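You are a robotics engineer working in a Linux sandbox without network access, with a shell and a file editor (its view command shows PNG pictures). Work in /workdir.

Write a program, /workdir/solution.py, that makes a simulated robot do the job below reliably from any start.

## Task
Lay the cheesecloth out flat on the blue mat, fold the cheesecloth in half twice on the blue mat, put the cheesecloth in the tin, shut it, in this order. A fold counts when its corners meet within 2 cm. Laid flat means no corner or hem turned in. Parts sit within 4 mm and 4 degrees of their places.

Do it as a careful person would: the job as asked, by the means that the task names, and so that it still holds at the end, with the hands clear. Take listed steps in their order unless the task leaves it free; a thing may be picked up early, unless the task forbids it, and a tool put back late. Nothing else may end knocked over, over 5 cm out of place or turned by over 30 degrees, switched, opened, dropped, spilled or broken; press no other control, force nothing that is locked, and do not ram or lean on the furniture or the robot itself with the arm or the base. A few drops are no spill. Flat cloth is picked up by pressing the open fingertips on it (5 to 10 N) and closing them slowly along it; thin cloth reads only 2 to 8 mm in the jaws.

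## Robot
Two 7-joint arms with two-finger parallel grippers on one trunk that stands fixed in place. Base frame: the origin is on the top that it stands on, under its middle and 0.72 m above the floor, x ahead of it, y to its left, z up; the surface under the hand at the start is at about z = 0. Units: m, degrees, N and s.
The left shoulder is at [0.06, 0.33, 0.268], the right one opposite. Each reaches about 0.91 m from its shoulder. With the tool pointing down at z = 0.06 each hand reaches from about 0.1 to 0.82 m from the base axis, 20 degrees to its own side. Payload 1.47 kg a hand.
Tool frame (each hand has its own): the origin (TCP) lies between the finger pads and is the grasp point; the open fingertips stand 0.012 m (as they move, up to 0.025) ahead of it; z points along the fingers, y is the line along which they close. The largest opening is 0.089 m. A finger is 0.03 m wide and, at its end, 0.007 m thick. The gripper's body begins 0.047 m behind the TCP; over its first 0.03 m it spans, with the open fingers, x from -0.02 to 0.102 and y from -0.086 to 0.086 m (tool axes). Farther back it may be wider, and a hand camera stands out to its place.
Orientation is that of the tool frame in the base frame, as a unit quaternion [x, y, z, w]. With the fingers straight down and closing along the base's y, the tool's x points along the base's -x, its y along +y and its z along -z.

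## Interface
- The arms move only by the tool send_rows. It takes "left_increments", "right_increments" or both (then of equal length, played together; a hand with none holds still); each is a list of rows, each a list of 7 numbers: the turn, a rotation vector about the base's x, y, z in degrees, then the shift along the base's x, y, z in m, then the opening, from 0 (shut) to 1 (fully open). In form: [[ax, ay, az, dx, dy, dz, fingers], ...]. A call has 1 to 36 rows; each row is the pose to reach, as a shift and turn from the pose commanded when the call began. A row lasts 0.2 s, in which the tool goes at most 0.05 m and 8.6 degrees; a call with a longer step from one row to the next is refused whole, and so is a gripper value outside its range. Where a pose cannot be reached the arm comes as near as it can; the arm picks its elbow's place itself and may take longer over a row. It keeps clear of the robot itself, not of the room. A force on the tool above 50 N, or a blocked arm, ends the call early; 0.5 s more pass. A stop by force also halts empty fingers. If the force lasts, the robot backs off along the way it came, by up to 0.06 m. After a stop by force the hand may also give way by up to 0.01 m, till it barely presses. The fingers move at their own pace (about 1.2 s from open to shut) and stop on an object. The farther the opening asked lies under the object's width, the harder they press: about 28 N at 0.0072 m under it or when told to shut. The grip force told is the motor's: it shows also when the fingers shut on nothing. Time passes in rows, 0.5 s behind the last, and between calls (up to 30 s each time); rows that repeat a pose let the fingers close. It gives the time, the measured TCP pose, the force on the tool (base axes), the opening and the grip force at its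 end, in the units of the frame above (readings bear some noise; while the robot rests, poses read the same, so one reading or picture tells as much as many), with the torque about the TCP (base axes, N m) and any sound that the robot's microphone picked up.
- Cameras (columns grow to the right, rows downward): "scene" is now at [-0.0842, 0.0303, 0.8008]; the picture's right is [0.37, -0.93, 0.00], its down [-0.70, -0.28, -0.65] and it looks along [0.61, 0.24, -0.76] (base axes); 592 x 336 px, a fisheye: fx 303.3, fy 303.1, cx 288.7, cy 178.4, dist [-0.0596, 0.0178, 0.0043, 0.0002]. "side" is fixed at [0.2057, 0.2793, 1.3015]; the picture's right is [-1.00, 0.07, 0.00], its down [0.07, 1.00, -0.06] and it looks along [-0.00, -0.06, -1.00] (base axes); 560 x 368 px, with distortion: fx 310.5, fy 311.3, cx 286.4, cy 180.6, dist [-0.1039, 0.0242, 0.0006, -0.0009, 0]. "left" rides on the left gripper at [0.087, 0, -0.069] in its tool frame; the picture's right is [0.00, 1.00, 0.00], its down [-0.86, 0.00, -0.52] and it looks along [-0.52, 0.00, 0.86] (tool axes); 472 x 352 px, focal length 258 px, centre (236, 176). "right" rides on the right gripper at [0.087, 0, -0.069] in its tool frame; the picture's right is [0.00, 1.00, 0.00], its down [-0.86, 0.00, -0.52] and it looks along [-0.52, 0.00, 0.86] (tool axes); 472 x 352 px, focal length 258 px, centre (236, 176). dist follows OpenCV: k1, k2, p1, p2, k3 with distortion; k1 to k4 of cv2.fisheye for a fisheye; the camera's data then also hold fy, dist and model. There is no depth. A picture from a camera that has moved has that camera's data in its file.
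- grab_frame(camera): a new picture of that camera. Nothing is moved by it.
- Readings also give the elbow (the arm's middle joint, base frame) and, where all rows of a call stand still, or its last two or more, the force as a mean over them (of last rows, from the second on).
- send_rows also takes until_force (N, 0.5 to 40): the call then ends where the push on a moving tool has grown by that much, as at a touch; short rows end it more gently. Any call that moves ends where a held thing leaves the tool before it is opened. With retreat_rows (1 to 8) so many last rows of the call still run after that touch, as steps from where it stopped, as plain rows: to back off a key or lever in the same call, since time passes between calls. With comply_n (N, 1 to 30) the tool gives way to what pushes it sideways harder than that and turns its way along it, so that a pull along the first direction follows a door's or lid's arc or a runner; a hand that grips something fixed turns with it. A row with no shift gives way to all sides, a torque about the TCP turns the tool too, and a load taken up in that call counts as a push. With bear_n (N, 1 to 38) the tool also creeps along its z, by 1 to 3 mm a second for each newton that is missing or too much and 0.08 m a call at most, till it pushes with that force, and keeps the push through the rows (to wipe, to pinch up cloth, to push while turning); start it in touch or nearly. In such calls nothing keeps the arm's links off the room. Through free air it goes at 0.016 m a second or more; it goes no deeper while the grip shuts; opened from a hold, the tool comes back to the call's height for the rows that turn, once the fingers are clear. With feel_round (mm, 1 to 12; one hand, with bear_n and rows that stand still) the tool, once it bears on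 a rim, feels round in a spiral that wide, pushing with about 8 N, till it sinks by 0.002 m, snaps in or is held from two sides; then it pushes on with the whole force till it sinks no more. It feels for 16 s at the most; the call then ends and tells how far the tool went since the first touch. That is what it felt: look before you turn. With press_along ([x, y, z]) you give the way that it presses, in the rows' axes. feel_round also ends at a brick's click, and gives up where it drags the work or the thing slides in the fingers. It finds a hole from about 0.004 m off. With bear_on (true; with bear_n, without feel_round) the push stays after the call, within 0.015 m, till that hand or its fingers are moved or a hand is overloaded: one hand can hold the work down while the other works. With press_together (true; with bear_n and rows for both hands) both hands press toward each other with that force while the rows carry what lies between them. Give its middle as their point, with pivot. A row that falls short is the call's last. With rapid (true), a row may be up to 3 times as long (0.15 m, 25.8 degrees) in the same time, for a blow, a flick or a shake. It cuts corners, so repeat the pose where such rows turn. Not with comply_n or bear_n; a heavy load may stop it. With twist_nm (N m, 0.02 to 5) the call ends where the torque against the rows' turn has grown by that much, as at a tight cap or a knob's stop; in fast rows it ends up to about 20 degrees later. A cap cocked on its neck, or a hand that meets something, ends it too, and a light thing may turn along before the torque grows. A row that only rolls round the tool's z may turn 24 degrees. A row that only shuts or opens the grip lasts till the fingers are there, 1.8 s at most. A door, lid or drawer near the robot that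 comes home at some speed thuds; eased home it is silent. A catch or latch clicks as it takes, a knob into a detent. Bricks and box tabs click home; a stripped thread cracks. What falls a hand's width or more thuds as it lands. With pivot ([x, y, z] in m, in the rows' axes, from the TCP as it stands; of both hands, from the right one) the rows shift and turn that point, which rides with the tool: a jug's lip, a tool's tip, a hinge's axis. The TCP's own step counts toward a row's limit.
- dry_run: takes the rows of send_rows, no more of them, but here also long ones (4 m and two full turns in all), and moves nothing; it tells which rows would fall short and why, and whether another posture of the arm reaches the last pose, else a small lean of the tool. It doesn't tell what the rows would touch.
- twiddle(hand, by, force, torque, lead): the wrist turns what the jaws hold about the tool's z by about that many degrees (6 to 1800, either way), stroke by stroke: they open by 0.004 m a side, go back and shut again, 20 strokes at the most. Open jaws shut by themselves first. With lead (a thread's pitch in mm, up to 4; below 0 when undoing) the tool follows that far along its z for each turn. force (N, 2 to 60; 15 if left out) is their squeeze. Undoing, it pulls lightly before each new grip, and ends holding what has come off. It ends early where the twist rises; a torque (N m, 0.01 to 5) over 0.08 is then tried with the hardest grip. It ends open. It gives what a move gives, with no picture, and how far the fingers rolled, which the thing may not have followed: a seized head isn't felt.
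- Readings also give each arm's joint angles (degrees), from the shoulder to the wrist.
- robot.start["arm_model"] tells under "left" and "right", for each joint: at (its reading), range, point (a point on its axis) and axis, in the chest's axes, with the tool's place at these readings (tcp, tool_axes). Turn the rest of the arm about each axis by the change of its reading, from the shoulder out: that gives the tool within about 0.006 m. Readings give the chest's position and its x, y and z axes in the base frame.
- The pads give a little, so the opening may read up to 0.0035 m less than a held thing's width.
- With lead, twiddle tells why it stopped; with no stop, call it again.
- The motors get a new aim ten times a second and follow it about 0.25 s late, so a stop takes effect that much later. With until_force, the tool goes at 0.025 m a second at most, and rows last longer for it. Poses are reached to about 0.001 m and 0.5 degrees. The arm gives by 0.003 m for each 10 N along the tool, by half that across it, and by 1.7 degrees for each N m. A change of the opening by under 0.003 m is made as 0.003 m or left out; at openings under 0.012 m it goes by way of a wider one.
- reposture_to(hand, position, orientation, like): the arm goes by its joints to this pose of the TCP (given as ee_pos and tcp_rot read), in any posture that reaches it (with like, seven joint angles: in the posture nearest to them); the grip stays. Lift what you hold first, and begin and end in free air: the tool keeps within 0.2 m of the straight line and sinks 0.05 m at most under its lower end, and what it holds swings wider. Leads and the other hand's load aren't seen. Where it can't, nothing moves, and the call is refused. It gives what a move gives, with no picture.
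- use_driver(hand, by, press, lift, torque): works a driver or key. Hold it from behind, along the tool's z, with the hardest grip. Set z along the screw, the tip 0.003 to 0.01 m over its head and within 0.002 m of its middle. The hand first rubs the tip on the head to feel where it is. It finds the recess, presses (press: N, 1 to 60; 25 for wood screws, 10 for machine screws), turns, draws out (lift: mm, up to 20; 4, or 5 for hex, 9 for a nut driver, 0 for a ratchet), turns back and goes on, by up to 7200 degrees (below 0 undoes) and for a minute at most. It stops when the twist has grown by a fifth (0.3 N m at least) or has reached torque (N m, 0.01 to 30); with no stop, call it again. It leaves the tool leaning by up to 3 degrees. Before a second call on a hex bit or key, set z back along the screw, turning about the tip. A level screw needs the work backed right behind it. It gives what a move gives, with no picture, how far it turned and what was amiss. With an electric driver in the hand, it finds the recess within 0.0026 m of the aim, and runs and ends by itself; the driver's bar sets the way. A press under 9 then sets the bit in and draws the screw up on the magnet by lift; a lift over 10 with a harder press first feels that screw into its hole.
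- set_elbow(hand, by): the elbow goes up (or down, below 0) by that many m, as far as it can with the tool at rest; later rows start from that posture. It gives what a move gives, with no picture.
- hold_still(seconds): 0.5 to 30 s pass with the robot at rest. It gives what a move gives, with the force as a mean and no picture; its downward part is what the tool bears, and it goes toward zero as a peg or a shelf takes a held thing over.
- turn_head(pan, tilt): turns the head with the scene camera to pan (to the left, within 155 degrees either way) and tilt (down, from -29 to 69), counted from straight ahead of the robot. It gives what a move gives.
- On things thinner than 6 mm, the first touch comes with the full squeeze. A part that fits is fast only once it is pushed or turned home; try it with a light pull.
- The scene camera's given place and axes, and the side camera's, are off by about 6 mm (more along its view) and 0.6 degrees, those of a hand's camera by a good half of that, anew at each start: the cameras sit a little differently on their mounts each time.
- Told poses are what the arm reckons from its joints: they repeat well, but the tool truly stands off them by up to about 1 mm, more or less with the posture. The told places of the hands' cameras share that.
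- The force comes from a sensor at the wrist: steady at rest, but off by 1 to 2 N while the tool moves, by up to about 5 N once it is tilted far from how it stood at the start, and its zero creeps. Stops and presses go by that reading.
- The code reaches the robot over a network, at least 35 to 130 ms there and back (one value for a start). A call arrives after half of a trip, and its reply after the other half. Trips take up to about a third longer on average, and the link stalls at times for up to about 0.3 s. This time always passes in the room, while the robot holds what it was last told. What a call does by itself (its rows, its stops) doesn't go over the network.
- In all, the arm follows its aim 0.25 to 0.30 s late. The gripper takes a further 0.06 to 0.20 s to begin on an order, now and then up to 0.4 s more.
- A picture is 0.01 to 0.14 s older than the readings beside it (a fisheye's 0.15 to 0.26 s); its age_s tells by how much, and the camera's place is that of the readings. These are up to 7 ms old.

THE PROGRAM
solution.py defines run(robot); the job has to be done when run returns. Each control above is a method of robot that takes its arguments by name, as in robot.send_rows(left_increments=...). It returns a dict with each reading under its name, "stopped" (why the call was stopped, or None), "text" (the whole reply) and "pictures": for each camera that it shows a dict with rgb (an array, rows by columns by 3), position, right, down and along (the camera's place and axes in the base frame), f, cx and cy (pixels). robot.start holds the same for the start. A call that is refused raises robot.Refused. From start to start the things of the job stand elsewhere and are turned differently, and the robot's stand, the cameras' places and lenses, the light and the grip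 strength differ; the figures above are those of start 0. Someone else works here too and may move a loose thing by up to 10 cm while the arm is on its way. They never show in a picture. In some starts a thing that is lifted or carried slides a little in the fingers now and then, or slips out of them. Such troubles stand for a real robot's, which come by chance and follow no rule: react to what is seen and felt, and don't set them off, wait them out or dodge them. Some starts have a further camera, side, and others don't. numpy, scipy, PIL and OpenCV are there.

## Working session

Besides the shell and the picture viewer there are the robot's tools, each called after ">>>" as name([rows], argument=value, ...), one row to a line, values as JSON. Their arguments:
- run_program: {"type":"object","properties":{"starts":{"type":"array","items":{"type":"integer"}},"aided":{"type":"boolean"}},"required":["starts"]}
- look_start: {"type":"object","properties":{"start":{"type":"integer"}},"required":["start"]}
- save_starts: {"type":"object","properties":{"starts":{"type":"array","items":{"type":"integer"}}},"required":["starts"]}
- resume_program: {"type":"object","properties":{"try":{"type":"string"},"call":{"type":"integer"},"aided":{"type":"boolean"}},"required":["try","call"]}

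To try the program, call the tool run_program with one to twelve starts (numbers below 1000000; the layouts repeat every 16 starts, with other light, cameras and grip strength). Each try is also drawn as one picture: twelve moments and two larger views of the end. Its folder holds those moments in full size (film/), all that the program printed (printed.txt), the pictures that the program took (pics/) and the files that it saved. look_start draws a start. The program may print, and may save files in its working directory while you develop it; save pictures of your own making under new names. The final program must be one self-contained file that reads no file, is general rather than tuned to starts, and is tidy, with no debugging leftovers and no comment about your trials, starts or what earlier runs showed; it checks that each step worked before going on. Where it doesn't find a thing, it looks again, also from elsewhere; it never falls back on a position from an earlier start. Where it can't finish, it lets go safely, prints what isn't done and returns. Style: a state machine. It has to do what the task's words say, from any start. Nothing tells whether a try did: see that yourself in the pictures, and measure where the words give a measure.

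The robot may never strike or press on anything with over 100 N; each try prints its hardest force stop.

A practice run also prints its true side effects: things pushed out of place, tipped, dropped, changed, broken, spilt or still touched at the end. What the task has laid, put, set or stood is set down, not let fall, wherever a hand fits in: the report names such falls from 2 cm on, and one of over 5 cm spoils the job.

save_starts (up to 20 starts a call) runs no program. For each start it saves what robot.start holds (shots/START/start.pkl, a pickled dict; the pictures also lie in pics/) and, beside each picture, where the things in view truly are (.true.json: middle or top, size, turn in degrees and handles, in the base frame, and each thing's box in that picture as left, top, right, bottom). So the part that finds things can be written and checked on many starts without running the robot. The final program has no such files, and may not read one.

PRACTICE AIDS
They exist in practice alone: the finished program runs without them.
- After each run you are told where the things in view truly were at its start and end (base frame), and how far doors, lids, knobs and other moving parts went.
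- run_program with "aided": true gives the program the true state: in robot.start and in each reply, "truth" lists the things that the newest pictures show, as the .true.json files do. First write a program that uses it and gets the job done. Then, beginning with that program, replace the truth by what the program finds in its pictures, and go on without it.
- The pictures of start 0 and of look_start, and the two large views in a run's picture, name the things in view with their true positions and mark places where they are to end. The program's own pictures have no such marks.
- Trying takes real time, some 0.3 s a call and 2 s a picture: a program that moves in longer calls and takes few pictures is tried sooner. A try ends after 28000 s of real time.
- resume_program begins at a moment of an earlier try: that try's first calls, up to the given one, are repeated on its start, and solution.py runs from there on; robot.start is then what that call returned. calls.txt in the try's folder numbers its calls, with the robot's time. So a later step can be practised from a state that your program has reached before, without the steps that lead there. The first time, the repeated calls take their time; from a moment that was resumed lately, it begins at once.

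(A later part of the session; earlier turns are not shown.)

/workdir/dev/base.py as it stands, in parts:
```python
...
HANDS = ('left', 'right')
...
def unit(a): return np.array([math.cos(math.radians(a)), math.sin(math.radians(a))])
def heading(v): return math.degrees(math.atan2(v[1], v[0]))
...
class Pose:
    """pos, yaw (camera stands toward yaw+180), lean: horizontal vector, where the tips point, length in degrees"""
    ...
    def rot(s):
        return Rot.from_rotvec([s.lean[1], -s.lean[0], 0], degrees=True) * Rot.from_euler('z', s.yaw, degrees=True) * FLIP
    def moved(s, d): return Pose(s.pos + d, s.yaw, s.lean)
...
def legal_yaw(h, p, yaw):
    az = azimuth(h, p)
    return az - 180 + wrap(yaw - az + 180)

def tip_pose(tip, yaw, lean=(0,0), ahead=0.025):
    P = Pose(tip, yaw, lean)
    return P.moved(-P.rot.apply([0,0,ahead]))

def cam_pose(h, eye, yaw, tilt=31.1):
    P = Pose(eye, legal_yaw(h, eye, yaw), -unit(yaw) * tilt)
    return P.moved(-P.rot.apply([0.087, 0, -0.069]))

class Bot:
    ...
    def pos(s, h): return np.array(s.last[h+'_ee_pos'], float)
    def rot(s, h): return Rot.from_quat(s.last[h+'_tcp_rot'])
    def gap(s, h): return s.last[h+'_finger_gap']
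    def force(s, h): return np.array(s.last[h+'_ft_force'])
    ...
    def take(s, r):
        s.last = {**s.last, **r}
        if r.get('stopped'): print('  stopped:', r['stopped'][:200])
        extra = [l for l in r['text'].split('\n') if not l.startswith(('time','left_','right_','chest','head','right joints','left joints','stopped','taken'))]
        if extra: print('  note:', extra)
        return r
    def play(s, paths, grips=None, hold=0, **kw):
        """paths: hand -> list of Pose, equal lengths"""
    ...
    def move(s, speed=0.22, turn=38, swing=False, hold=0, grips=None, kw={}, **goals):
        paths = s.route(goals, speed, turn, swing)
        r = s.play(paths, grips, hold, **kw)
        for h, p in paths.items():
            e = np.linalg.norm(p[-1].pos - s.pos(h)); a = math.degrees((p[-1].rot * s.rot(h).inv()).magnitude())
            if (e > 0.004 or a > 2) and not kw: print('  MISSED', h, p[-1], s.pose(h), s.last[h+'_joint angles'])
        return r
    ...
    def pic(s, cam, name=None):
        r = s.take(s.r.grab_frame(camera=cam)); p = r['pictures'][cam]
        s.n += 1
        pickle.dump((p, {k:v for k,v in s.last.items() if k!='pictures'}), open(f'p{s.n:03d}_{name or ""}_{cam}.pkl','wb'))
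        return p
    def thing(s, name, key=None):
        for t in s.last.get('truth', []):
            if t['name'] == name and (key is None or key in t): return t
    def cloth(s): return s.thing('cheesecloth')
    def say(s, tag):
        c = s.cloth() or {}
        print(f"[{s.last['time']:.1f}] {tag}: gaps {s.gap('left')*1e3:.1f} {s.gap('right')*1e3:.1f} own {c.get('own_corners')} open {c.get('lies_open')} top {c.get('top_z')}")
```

```bash
cd /workdir; cut -c1-330 runs/004_start1/printed.txt
```

```text
time: 3.0
left_ee_pos: [0.4208, 0.3296, 0.15]
left_tcp_rot: [0.708, 0.706, 0.0, -0.001]
left_ft_force: [-0.2, -0.4, 0.1]
left_ft_torque: [0.05, -0.02, -0.01]
left_finger_gap: 0.089
left_gripper_force: 0.1
left_joint angles: [-18.4, -15.4, 18.2, 145.8, 6.2, 49.1, 85.1]
left_elbow: [0.037, 0.3051, 0.564]
right_ee_pos: [0.3003, -0.0005, 0.1504]
right_tcp_rot: [0.708, 0.706, -0.001, 0.001]
right_ft_force: [0.0, -0.5, 0.0]
right_ft_torque: [0.08, 0.01, 0.01]
right_finger_gap: 0.089
right_gripper_force: 0.0
right_joint angles: [46.4, -5.7, 7.4, 136.9, 0.9, 48.8, -36.6]
right_elbow: [0.0711, -0.309, 0.5649]
left joints allow a turn about the tool's z of: [270.0, -130.0]
right joints allow a turn about the tool's z of: [210.0, -140.0]
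chest position: [0.0001, -0.0001, 0.2678]
chest axes: [[1.0, 0.0, 0.0], [0.0, 1.0, 0.0], [0.0, 0.0, 1.0]]
head pan, tilt: [37.2, 68.8]
{'stopped': None, 'text': 'every row is in reach', 'every row is in reach': ''}
{'right': Pose([0.15, 0.33, 0.03],-90.0,[0.0, 0.0])} -> right hand would fall short: row 5 (row 5: the arm would meet the other arm; short by 0.075 m and 0.0 degrees; no clear posture reaches the last pose from here)
{'right': Pose([0.15, 0.33, 0.03],-270.0,[0.0, 0.0])} -> right hand would fall short: row 8, 9 (row 8: the arm would meet the other arm; short by 0.016 m and 7.0 degrees; no clear posture reaches the last pose from here)
{'right': Pose([0.15, 0.3175, 0.0267],-90.0,[0.0, 30.0])} -> right hand would fall short: row 5 (row 5: the arm would meet the robot's body; short by 0.058 m and 4.0 degrees; no clear posture reaches the last pose from here)
{'right': Pose([0.15, 0.3175, 0.0267],-270.0,[0.0, 30.0])} -> right hand would fall short: row 9, 10 (row 9: the arm would meet the robot's body; short by 0.005 m and 2.0 degrees; no clear posture reaches the last pose from here)
{'right': Pose([0.1588, 0.3212, 0.0267],-45.0,[-21.0, 21.0])} -> right hand would fall short: row 5 (row 5: the arm would meet the robot's body; short by 0.032 m and 4.0 degrees; no clear posture reaches the last pose from here)
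{'right': Pose([0.1588, 0.3212, 0.0267],-225.0,[-21.0, 21.0])} -> right hand would fall short: row 7 (row 7: the arm would meet the robot's body; short by 0.016 m and 5.0 degrees; no clear posture reaches the last pose from here)
{'right': Pose([0.1626, 0.3174, 0.0226],-45.0,[-32.0, 32.0])} -> right hand would fall short: row 5 (row 5: the arm would meet the robot's body; short by 0.018 m and 3.0 degrees; no clear posture reaches the last pose from here)
{'right': Pose([0.1626, 0.3174, 0.0226],-225.0,[-32.0, 32.0])} -> right hand would fall short: row 8 (row 8: the arm would meet the robot's body; short by 0.01 m and 3.0 degrees; no clear posture reaches the last pose from here)
{'right': Pose([0.1625, 0.33, 0.0267],0.0,[-30.0, 0.0])} -> right hand would fall short: row 5 (row 5: the arm would meet the robot's body; short by 0.043 m and 9.0 degrees; no clear posture reaches the last pose from here; it does with the tool turned by [18.0, 21.0, -11.0] degrees about the base axes)
{'right': Pose([0.1625, 0.33, 0.0267],-180.0,[-30.0, 0.0])} -> every row is in reach
{'right': Pose([0.15, 0.3123, 0.0227],-90.0,[0.0, 45.0])} -> right hand would fall short: row 5 (row 5: the arm would meet the robot's body; short by 0.056 m and 7.0 degrees; no clear posture reaches the last pose from here)
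{'right': Pose([0.15, 0.3123, 0.0227],-270.0,[0.0, 45.0])} -> right hand would fall short: row 10 (row 10: the arm would meet the robot's body; short by 0.043 m and 21.0 degrees; no clear posture reaches the last pose from here)
{'right': Pose([0.15, 0.29, 0.03],-90.0,[0.0, 0.0])} -> right hand would fall short: row 4 (row 4: the arm would meet the other arm; short by 0.054 m and 0.0 degrees; no clear posture reaches the last pose from here)
{'right': Pose([0.15, 0.29, 0.03],-270.0,[0.0, 0.0])} -> right hand would fall short: row 8, 9 (row 8: the arm would meet the other arm; short by 0.007 m and 3.0 degrees; no clear posture reaches the last pose from here)
{'right': Pose([0.15, 0.2775, 0.0267],-90.0,[0.0, 30.0])} -> right hand would fall short: row 4 (row 4: the arm would meet the robot's body; short by 0.031 m and 2.0 degrees; no clear posture reaches the last pose from here)
{'right': Pose([0.15, 0.2775, 0.0267],-270.0,[0.0, 30.0])} -> right hand would fall short: row 10 (row 10: the arm would meet the robot's body; short by 0.02 m and 10.0 degrees; no clear posture reaches the last pose from here)
{'right': Pose([0.1588, 0.2812, 0.0267],-45.0,[-21.0, 21.0])} -> right hand would fall short: row 4 (row 4: the arm would meet the robot's body; short by 0.017 m and 3.0 degrees; no clear posture reaches the last pose from here; it does with the tool turned by [1.0, 14.0, 5.0] degrees about the base axes)
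{'right': Pose([0.1588, 0.2812, 0.0267],-225.0,[-21.0, 21.0])} -> every row is in reach
{'right': Pose([0.1626, 0.2774, 0.0226],-45.0,[-32.0, 32.0])} -> every row is in reach
{'right': Pose([0.1626, 0.2774, 0.0226],-225.0,[-32.0, 32.0])} -> every row is in reach
{'right': Pose([0.1625, 0.29, 0.0267],0.0,[-30.0, 0.0])} -> right hand would fall short: row 5 (row 5: the arm would meet the robot's body; short by 0.019 m and 5.0 degrees; no clear posture reaches the last pose from here; it does with the tool turned by [9.0, 11.0, -5.0] degrees about the base axes)
{'right': Pose([0.1625, 0.29, 0.0267],-180.0,[-30.0, 0.0])} -> every row is in reach
{'right': Pose([0.15, 0.2723, 0.0227],-90.0,[0.0, 45.0])} -> right hand would fall short: row 4 (row 4: the arm would meet the robot's body; short by 0.026 m and 3.0 degrees; no clear posture reaches the last pose from here)
{'right': Pose([0.15, 0.2723, 0.0227],-270.0,[0.0, 45.0])} -> right hand would fall short: row 10 (row 10: the arm would meet the robot's body; short by 0.015 m and 7.0 degrees; no clear posture reaches the last pose from here)
{'right': Pose([0.19, 0.33, 0.03],-90.0,[0.0, 0.0])} -> right hand would fall short: row 5 (row 5: the arm would meet the robot's body; short by 0.046 m and 0.0 degrees; no clear posture reaches the last pose from here)
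{'right': Pose([0.19, 0.33, 0.03],-270.0,[0.0, 0.0])} -> right hand would fall short: row 9 (row 9: the arm would meet the other arm; short by 0.045 m and 20.0 degrees; no clear posture reaches the last pose from here)
{'right': Pose([0.19, 0.3175, 0.0267],-90.0,[0.0, 30.0])} -> right hand would fall short: row 4 (row 4: the arm would meet the robot's body; short by 0.024 m and 2.0 degrees; no clear posture reaches the last pose from here)
{'right': Pose([0.19, 0.3175, 0.0267],-270.0,[0.0, 30.0])} -> right hand would fall short: row 10 (row 10: the arm would meet the robot's body; short by 0.017 m and 8.0 degrees; no clear posture reaches the last pose from here)
{'right': Pose([0.1988, 0.3212, 0.0267],-45.0,[-21.0, 21.0])} -> every row is in reach
{'right': Pose([0.1988, 0.3212, 0.0267],-225.0,[-21.0, 21.0])} -> every row is in reach
{'right': Pose([0.2026, 0.3174, 0.0226],-45.0,[-32.0, 32.0])} -> every row is in reach
{'right': Pose([0.2026, 0.3174, 0.0226],-225.0,[-32.0, 32.0])} -> every row is in reach
{'right': Pose([0.2025, 0.33, 0.0267],0.0,[-30.0, 0.0])} -> right hand would fall short: row 5 (row 5: the arm would meet the other arm; short by 0.053 m and 12.0 degrees; no clear posture reaches the last pose from here; it does with the tool turned by [13.0, 0.0, -8.0] degrees about the base axes)
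{'right': Pose([0.2025, 0.33, 0.0267],-180.0,[-30.0, 0.0])} -> right hand would fall short: row 5 (row 5: the arm would meet the other arm; short by 0.053 m and 12.0 degrees; no clear posture reaches the last pose from here; it does with the tool turned by [13.0, 0.0, -7.0] degrees about the base axes)
{'right': Pose([0.19, 0.3123, 0.0227],-90.0,[0.0, 45.0])} -> right hand would fall short: row 4 (row 4: the arm would meet the robot's body; short by 0.017 m and 2.0 degrees; no clear posture reaches the last pose from here)
{'right': Pose([0.19, 0.3123, 0.0227],-270.0,[0.0, 45.0])} -> right hand would fall short: row 10 (row 10: the arm would meet the robot's body; short by 0.012 m and 6.0 degrees; no clear posture reaches the last pose from here)
{'right': Pose([0.23, 0.33, 0.03],-90.0,[0.0, 0.0])} -> every row is in reach
{'right': Pose([0.23, 0.33, 0.03],-270.0,[0.0, 0.0])} -> every row is in reach
{'right': Pose([0.23, 0.3175, 0.0267],-90.0,[0.0, 30.0])} -> every row is in reach
{'right': Pose([0.23, 0.3175, 0.0267],-270.0,[0.0, 30.0])} -> every row is in reach
{'right': Pose([0.2388, 0.3212, 0.0267],-45.0,[-21.0, 21.0])} -> every row is in reach
{'right': Pose([0.2388, 0.3212, 0.0267],-225.0,[-21.0, 21.0])} -> every row is in reach
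{'right': Pose([0.2426, 0.3174, 0.0226],-45.0,[-32.0, 32.0])} -> every row is in reach
{'right': Pose([0.2426, 0.3174, 0.0226],-225.0,[-32.0, 32.0])} -> every row is in reach
{'right': Pose([0.2425, 0.33, 0.0267],-0.0,[-30.0, 0.0])} -> right hand would fall short: row 4, 5 (row 4: the arm would meet the other arm; short by 0.009 m and 2.0 degrees; no clear posture reaches the last pose from here; it does with the tool turned by [26.0, 0.0, -15.0] degrees about the base axes)
{'right': Pose([0.2425, 0.33, 0.0267],-180.0,[-30.0, 0.0])} -> right hand would fall short: row 4, 5 (row 4: the arm would meet the other arm; short by 0.006 m and 2.0 degrees; no clear posture reaches the last pose from here; it does with the tool turned by [13.0, 0.0, -7.0] degrees about the base axes)
{'right': Pose([0.23, 0.3123, 0.0227],-90.0,[0.0, 45.0])} -> every row is in reach
{'right': Pose([0.23, 0.3123, 0.0227],-270.0,[0.0, 45.0])} -> every row is in reach
{'left': Pose([0.15, 0.33, 0.03],-20.0,[0.0, 0.0])} -> left hand would fall short: row 3, 4 (row 3: joint 4, 7 at its end (1 is at the shoulder); short by 0.021 m and 5.0 degrees; no clear posture reaches the last pose from here)
{'left': Pose([0.15, 0.33, 0.03],-90.0,[0.0, 0.0])} -> left hand would fall short: row 3 (row 3: joint 4 at its end (1 is at the shoulder); short by 0.083 m and 0.0 degrees; no clear posture reaches the last pose from here)
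{'left': Pose([0.15, 0.33, 0.03],-180.0,[0.0, 0.0])} -> left hand would fall short: row 4, 5 (row 4: joint 4 at its end (1 is at the shoulder); short by 0.025 m and 8.0 degrees; no clear posture reaches the last pose from here; it does with the tool turned by [0.0, 30.0, 0.0] degrees about the base axes)
{'left': Pose([0.1565, 0.33, 0.0291],-20.0,[-15.0, 0.0])} -> left hand would fall short: row 4 (row 4: the arm would meet the robot's body; short by 0.058 m and 14.0 degrees; no clear posture reaches the last pose from here)
{'left': Pose([0.1565, 0.33, 0.0291],-90.0,[-15.0, 0.0])} -> left hand would fall short: row 3 (row 3: the arm would meet the robot's body; short by 0.056 m and 2.0 degrees; no clear posture reaches the last pose from here)
{'left': Pose([0.1565, 0.33, 0.0291],-180.0,[-15.0, 0.0])} -> left hand would fall short: row 5 (row 5: the arm would meet the robot's body; short by 0.013 m and 4.0 degrees; no clear posture reaches the last pose from here; it does with the tool turned by [-10.0, 11.0, 3.0] degrees about the base axes)
{'left': Pose([0.1625, 0.33, 0.0267],-20.0,[-30.0, 0.0])} -> left hand would fall short: row 4 (row 4: the arm would meet the robot's body; short by 0.018 m and 5.0 degrees; no clear posture reaches the last pose from here; it does with the tool turned by [-5.0, 14.0, 3.0] degrees about the base axes)
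{'left': Pose([0.1625, 0.33, 0.0267],-90.0,[-30.0, 0.0])} -> left hand would fall short: row 3 (row 3: the arm would meet the robot's body; short by 0.042 m and 4.0 degrees; no clear posture reaches the last pose from here)
{'left': Pose([0.1625, 0.33, 0.0267],-180.0,[-30.0, 0.0])} -> every row is in reach
{'left': Pose([0.1677, 0.33, 0.0227],-20.0,[-45.0, 0.0])} -> every row is in reach
{'left': Pose([0.1677, 0.33, 0.0227],-90.0,[-45.0, 0.0])} -> left hand would fall short: row 3 (row 3: the arm would meet the robot's body; short by 0.028 m and 4.0 degrees; no clear posture reaches the last pose from here)
{'left': Pose([0.1677, 0.33, 0.0227],-180.0,[-45.0, 0.0])} -> every row is in reach
{'left': Pose([0.19, 0.33, 0.03],-20.0,[0.0, 0.0])} -> left hand would fall short: row 4 (row 4: joint 4, 7 at its end (1 is at the shoulder); short by 0.063 m and 17.0 degrees; no clear posture reaches the last pose from here; it does with the tool turned by [-13.0, 27.0, 0.0] degrees about the base axes)
{'left': Pose([0.19, 0.33, 0.03],-90.0,[0.0, 0.0])} -> left hand would fall short: row 3 (row 3: joint 4 at its end (1 is at the shoulder); short by 0.05 m and 0.0 degrees; no clear posture reaches the last pose from here)
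{'left': Pose([0.19, 0.33, 0.03],-180.0,[0.0, 0.0])} -> left hand would fall short: row 5 (row 5: joint 4 at its end (1 is at the shoulder); short by 0.048 m and 17.0 degrees; another posture of the arm reaches the last pose)
{'left': Pose([0.1965, 0.33, 0.0291],-20.0,[-15.0, 0.0])} -> left hand would fall short: row 4 (row 4: the arm would meet the robot's body; short by 0.02 m and 6.0 degrees; no clear posture reaches the last pose from here; it does with the tool turned by [-14.0, 5.0, 4.0] degrees about the base axes)
{'left': Pose([0.1965, 0.33, 0.0291],-90.0,[-15.0, 0.0])} -> left hand would fall short: row 3 (row 3: the arm would meet the robot's body; short by 0.008 m and 0.0 degrees; no clear posture reaches the last pose from here; it does with the tool turned by [0.0, 30.0, 0.0] degrees about the base axes)
{'left': Pose([0.1965, 0.33, 0.0291],-180.0,[-15.0, 0.0])} -> every row is in reach
{'left': Pose([0.2025, 0.33, 0.0267],-20.0,[-30.0, 0.0])} -> every row is in reach
{'left': Pose([0.2025, 0.33, 0.0267],-90.0,[-30.0, 0.0])} -> every row is in reach
{'left': Pose([0.2025, 0.33, 0.0267],-180.0,[-30.0, 0.0])} -> every row is in reach
{'left': Pose([0.2077, 0.33, 0.0227],-20.0,[-45.0, 0.0])} -> every row is in reach
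{'left': Pose([0.2077, 0.33, 0.0227],-90.0,[-45.0, 0.0])} -> every row is in reach
{'left': Pose([0.2077, 0.33, 0.0227],-180.0,[-45.0, 0.0])} -> every row is in reach
{'left': Pose([0.23, 0.33, 0.03],-20.0,[0.0, 0.0])} -> left hand would fall short: row 4 (row 4: joint 4, 7 at its end (1 is at the shoulder); short by 0.03 m and 9.0 degrees; no clear posture reaches the last pose from here; it does with the tool turned by [-14.0, 5.0, 0.0] degrees about the base axes)
{'left': Pose([0.23, 0.33, 0.03],-90.0,[0.0, 0.0])} -> left hand would fall short: row 3 (row 3: joint 4 at its end (1 is at the shoulder); short by 0.007 m and 0.0 degrees; another posture of the arm reaches the last pose)
{'left': Pose([0.23, 0.33, 0.03],-180.0,[0.0, 0.0])} -> left hand would fall short: row 5 (row 5: joint 4 at its end (1 is at the shoulder); short by 0.006 m and 2.0 degrees; another posture of the arm reaches the last pose)
{'left': Pose([0.2365, 0.33, 0.0291],-20.0,[-15.0, 0.0])} -> every row is in reach
{'left': Pose([0.2365, 0.33, 0.0291],-90.0,[-15.0, 0.0])} -> every row is in reach
{'left': Pose([0.2365, 0.33, 0.0291],-180.0,[-15.0, 0.0])} -> every row is in reach
{'left': Pose([0.2425, 0.33, 0.0267],-20.0,[-30.0, 0.0])} -> every row is in reach
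{'left': Pose([0.2425, 0.33, 0.0267],-90.0,[-30.0, 0.0])} -> every row is in reach
{'left': Pose([0.2425, 0.33, 0.0267],-180.0,[-30.0, 0.0])} -> every row is in reach
{'left': Pose([0.2477, 0.33, 0.0227],-20.0,[-45.0, 0.0])} -> every row is in reach
{'left': Pose([0.2477, 0.33, 0.0227],-90.0,[-45.0, 0.0])} -> every row is in reach
{'left': Pose([0.2477, 0.33, 0.0227],-180.0,[-45.0, 0.0])} -> every row is in reach
{'left': Pose([0.27, 0.33, 0.03],-20.0,[0.0, 0.0])} -> every row is in reach
{'left': Pose([0.27, 0.33, 0.03],-90.0,[0.0, 0.0])} -> every row is in reach
{'left': Pose([0.27, 0.33, 0.03],-180.0,[0.0, 0.0])} -> every row is in reach
{'left': Pose([0.2765, 0.33, 0.0291],-20.0,[-15.0, 0.0])} -> every row is in reach
{'left': Pose([0.2765, 0.33, 0.0291],-90.0,[-15.0, 0.0])} -> every row is in reach
{'left': Pose([0.2765, 0.33, 0.0291],-180.0,[-15.0, 0.0])} -> every row is in reach
{'left': Pose([0.2825, 0.33, 0.0267],-20.0,[-30.0, 0.0])} -> every row is in reach
{'left': Pose([0.2825, 0.33, 0.0267],-90.0,[-30.0, 0.0])} -> every row is in reach
{'left': Pose([0.2825, 0.33, 0.0267],-180.0,[-30.0, 0.0])} -> every row is in reach
{'left': Pose([0.2877, 0.33, 0.0227],-20.0,[-45.0, 0.0])} -> every row is in reach
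{'left': Pose([0.2877, 0.33, 0.0227],-90.0,[-45.0, 0.0])} -> every row is in reach
{'left': Pose([0.2877, 0.33, 0.0227],-180.0,[-45.0, 0.0])} -> every row is in reach
69.91962766647339
```

```bash
cd /workdir; cat > dev/kin.py <<'E'

class ArmModel:
    """Joint-space follower of tool paths, to foresee where the elbow and wrist go."""
    def __init__(s, model, chest):
        s.q0 = np.radians(model['at']); s.range = np.radians(model['range'])
        s.points = np.array(model['point']) + chest; s.axes = np.array(model['axis'])
        s.axes /= np.linalg.norm(s.axes, axis=1)[:, None]
        s.tcp = np.array(model['tcp']) + chest; s.tool = np.array(model['tool_axes']).T
    def forward(s, q):
        R = np.eye(3); t = np.zeros(3); pts = []; axs = []
        for p, a, d in zip(s.points, s.axes, q - s.q0):
            pts.append(R @ p + t); axs.append(R @ a)
            K = np.array([[0, -a[2], a[1]], [a[2], 0, -a[0]], [-a[1], a[0], 0]])
            Q = np.eye(3) + math.sin(d) * K + (1 - math.cos(d)) * K @ K
            t = t + R @ (p - Q @ p); R = R @ Q
        return R @ s.tcp + t, R @ s.tool, np.array(pts), np.array(axs)
    def solve(s, q, pose, steps=4):
        goal = pose.rot.as_matrix()
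        for _ in range(steps):
            p, R, pts, axs = s.forward(q)
            err = np.r_[pose.pos - p, 0.3 * cv2.Rodrigues(goal @ R.T)[0].ravel()]
            J = np.vstack([np.cross(axs, p - pts).T, 0.3 * axs.T])
            q = q + J.T @ np.linalg.solve(J @ J.T + 1e-5 * np.eye(6), err)
        return q
    def follow(s, joints, path):
        q = np.radians(joints); out = []
        for pose in path:
            q = s.solve(q, pose); out.append((np.degrees(q), s.forward(q)[2]))
        return out
E
python3 - <<'E'
s=open('/workdir/dev/base.py').read()
s=s.replace("        s.n = 0\n","""        s.n = 0
        am = robot.start.get('arm_model') or pickle.load(open('/workdir/shots/0/start.pkl','rb'))['arm_model']
        s.model = {h: ArmModel(am[h], np.array([0,0,0.268])) for h in HANDS}
""")
s=s.replace("""        r = s.play(paths, grips, hold, **kw)
""","""        pred = {h: s.model[h].follow(s.last[h+'_joint angles'], p) for h, p in paths.items()}
        for h, f in pred.items():
            ex = min(x[1][3][0] for x in f)
            if ex < -0.09: raise RuntimeError(f'elbow {h} {ex} {paths[h][-1]}')
        r = s.play(paths, grips, hold, **kw)
        with open('kin.log','a') as F:
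            for h, f in pred.items(): print(h, paths[h][-1], f[-1][0].round(0).tolist(), s.last[h+'_joint angles'], f[-1][1][3].round(3).tolist(), s.last[h+'_elbow'], file=F)
""")
s+='''
    def pinch(s, opening=0.45, force=7, rows=8, **tips):
        """tips: hand -> (xy, z of surface, yaw, lean)"""
        P = {}
        for h, (xy, z, yaw, lean) in tips.items():
            P[h] = tip_pose([xy[0], xy[1], z + 0.015*math.sin(math.radians(np.linalg.norm(lean))) + 0.002], legal_yaw(h, xy, yaw), lean)
        s.move(swing=True, grips={h: opening for h in P}, **{h: p.moved([0,0,0.07]) for h, p in P.items()})
        s.move(speed=0.12, **P)
        return s.close(list(P), opening, force, rows)
    def close(s, hands, opening, force=7, rows=8):
        t=s.last['time']
        g = [opening]*2 + [float(x) for x in np.linspace(opening, 0, rows+1)[1:]] + [0.0]
        r = s.take(s.r.send_rows(bear_n=force, **{h+'_increments': [[0]*6+[x] for x in g] for h in hands}))
        for h in hands: s.grip[h] = 0.0
        print('  pinch', {h: (s.gap(h), s.pos(h).tolist(), s.force(h).tolist()) for h in hands}, round(s.last['time']-t,1))
    def release(s, hands, opening=0.4, up=0.08):
        s.play({h: [s.pose(h)] for h in hands}, {h: opening for h in hands}, hold=1)
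        s.move(**{h: s.pose(h).moved([0,0,up]) for h in hands})

def start_no():
    import os
    return int(os.getcwd().split('start')[-1].split('_')[0])
'''
open('/workdir/dev/base.py','w').write(s)
E
cat > dev/e4.py <<'E'
def run(robot):
    t0=time.time()
    b = Bot(robot); n = start_no()
    c=b.cloth(); cen = np.array(c['centre'])[:2]; mat=np.array(b.thing('blue mat')['top']); oc=np.array(c['own_corners'])[:,:2]
    far = mat[0]+0.19
    A=oc[3]; dA=heading(A-cen); 
    if n<16:
        B=oc[2]; dB=heading(B-cen)
        print('dirs',dA,dB)
        b.move(swing=True,left=Pose([0.36,0.25,0.25],-180),right=Pose([0.38,-0.15,0.25],-180))
        b.pinch(right=(A-0.025*unit(dA),0,dA+180,(0,0)))
        b.move(right=b.pose('right').moved([0.0,-0.05,0.03]))
        b.pinch(left=(B-0.018*unit(dB),0,dB+180,(0,0)))
        b.pic('left','pinch'); b.say('pinched')
        b.move(left=Pose([0.27,0.10,0.2],-135), right=Pose([0.30,-0.12,0.2],-225))
        b.move(left=Pose([0.22,0.14,0.34],-135), right=Pose([0.22,-0.11,0.34],-225),hold=3)
        b.take(robot.turn_head(pan=10,tilt=62))
        b.pic('scene','hang'); b.say('hang'); print(b.force('left'),b.force('right'))
        b.move(speed=0.15,left=[Pose([0.30,0.19,0.24],-135),Pose([far-0.04,0.26,0.08],-135),Pose([far-0.02,0.26,0.032],-135)], right=[Pose([0.30,-0.06,0.24],-225),Pose([far-0.04,0.01,0.08],-225),Pose([far-0.02,0.01,0.032],-225)])
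        b.release(HANDS)
        b.move(swing=True,left=Pose([0.35,0.55,0.25],-180),right=cam_pose('right',[far-0.17,0.06,0.42],-90),grips={'left':1,'right':1})
        b.pic('right','laid'); b.say('laid')
    else:
        v=(n//16-1)%3
        b.move(swing=True,left=Pose([0.2,0.68,0.3],-90),right=Pose([0.38,-0.15,0.25],-180))
        b.pinch(right=(A-0.025*unit(dA),0,dA+180,(0,0)))
        yaw=[-90,-180,-270][v]
        x=far-0.17
        b.move(right=[Pose([A[0]-0.05,A[1],0.2],-180),Pose([x,-0.12,0.45],yaw)],hold=3)
        b.take(robot.turn_head(pan=10,tilt=62))
        b.pic('scene','hang'); b.say('hang')
        b.move(speed=0.15,right=[Pose([x,-0.08,0.37],yaw),Pose([x,0.25,0.08],yaw),Pose([x,0.31,0.032],yaw)])
        b.release(['right'])
        b.move(swing=True,right=cam_pose('right',[far-0.17,0.08,0.42],-90),grips={'right':1})
        b.pic('right','laid'); b.say('laid')
    print(time.time()-t0)
E
cat dev/base.py dev/kin.py dev/e4.py > solution.py
```

```text
(no output)
```

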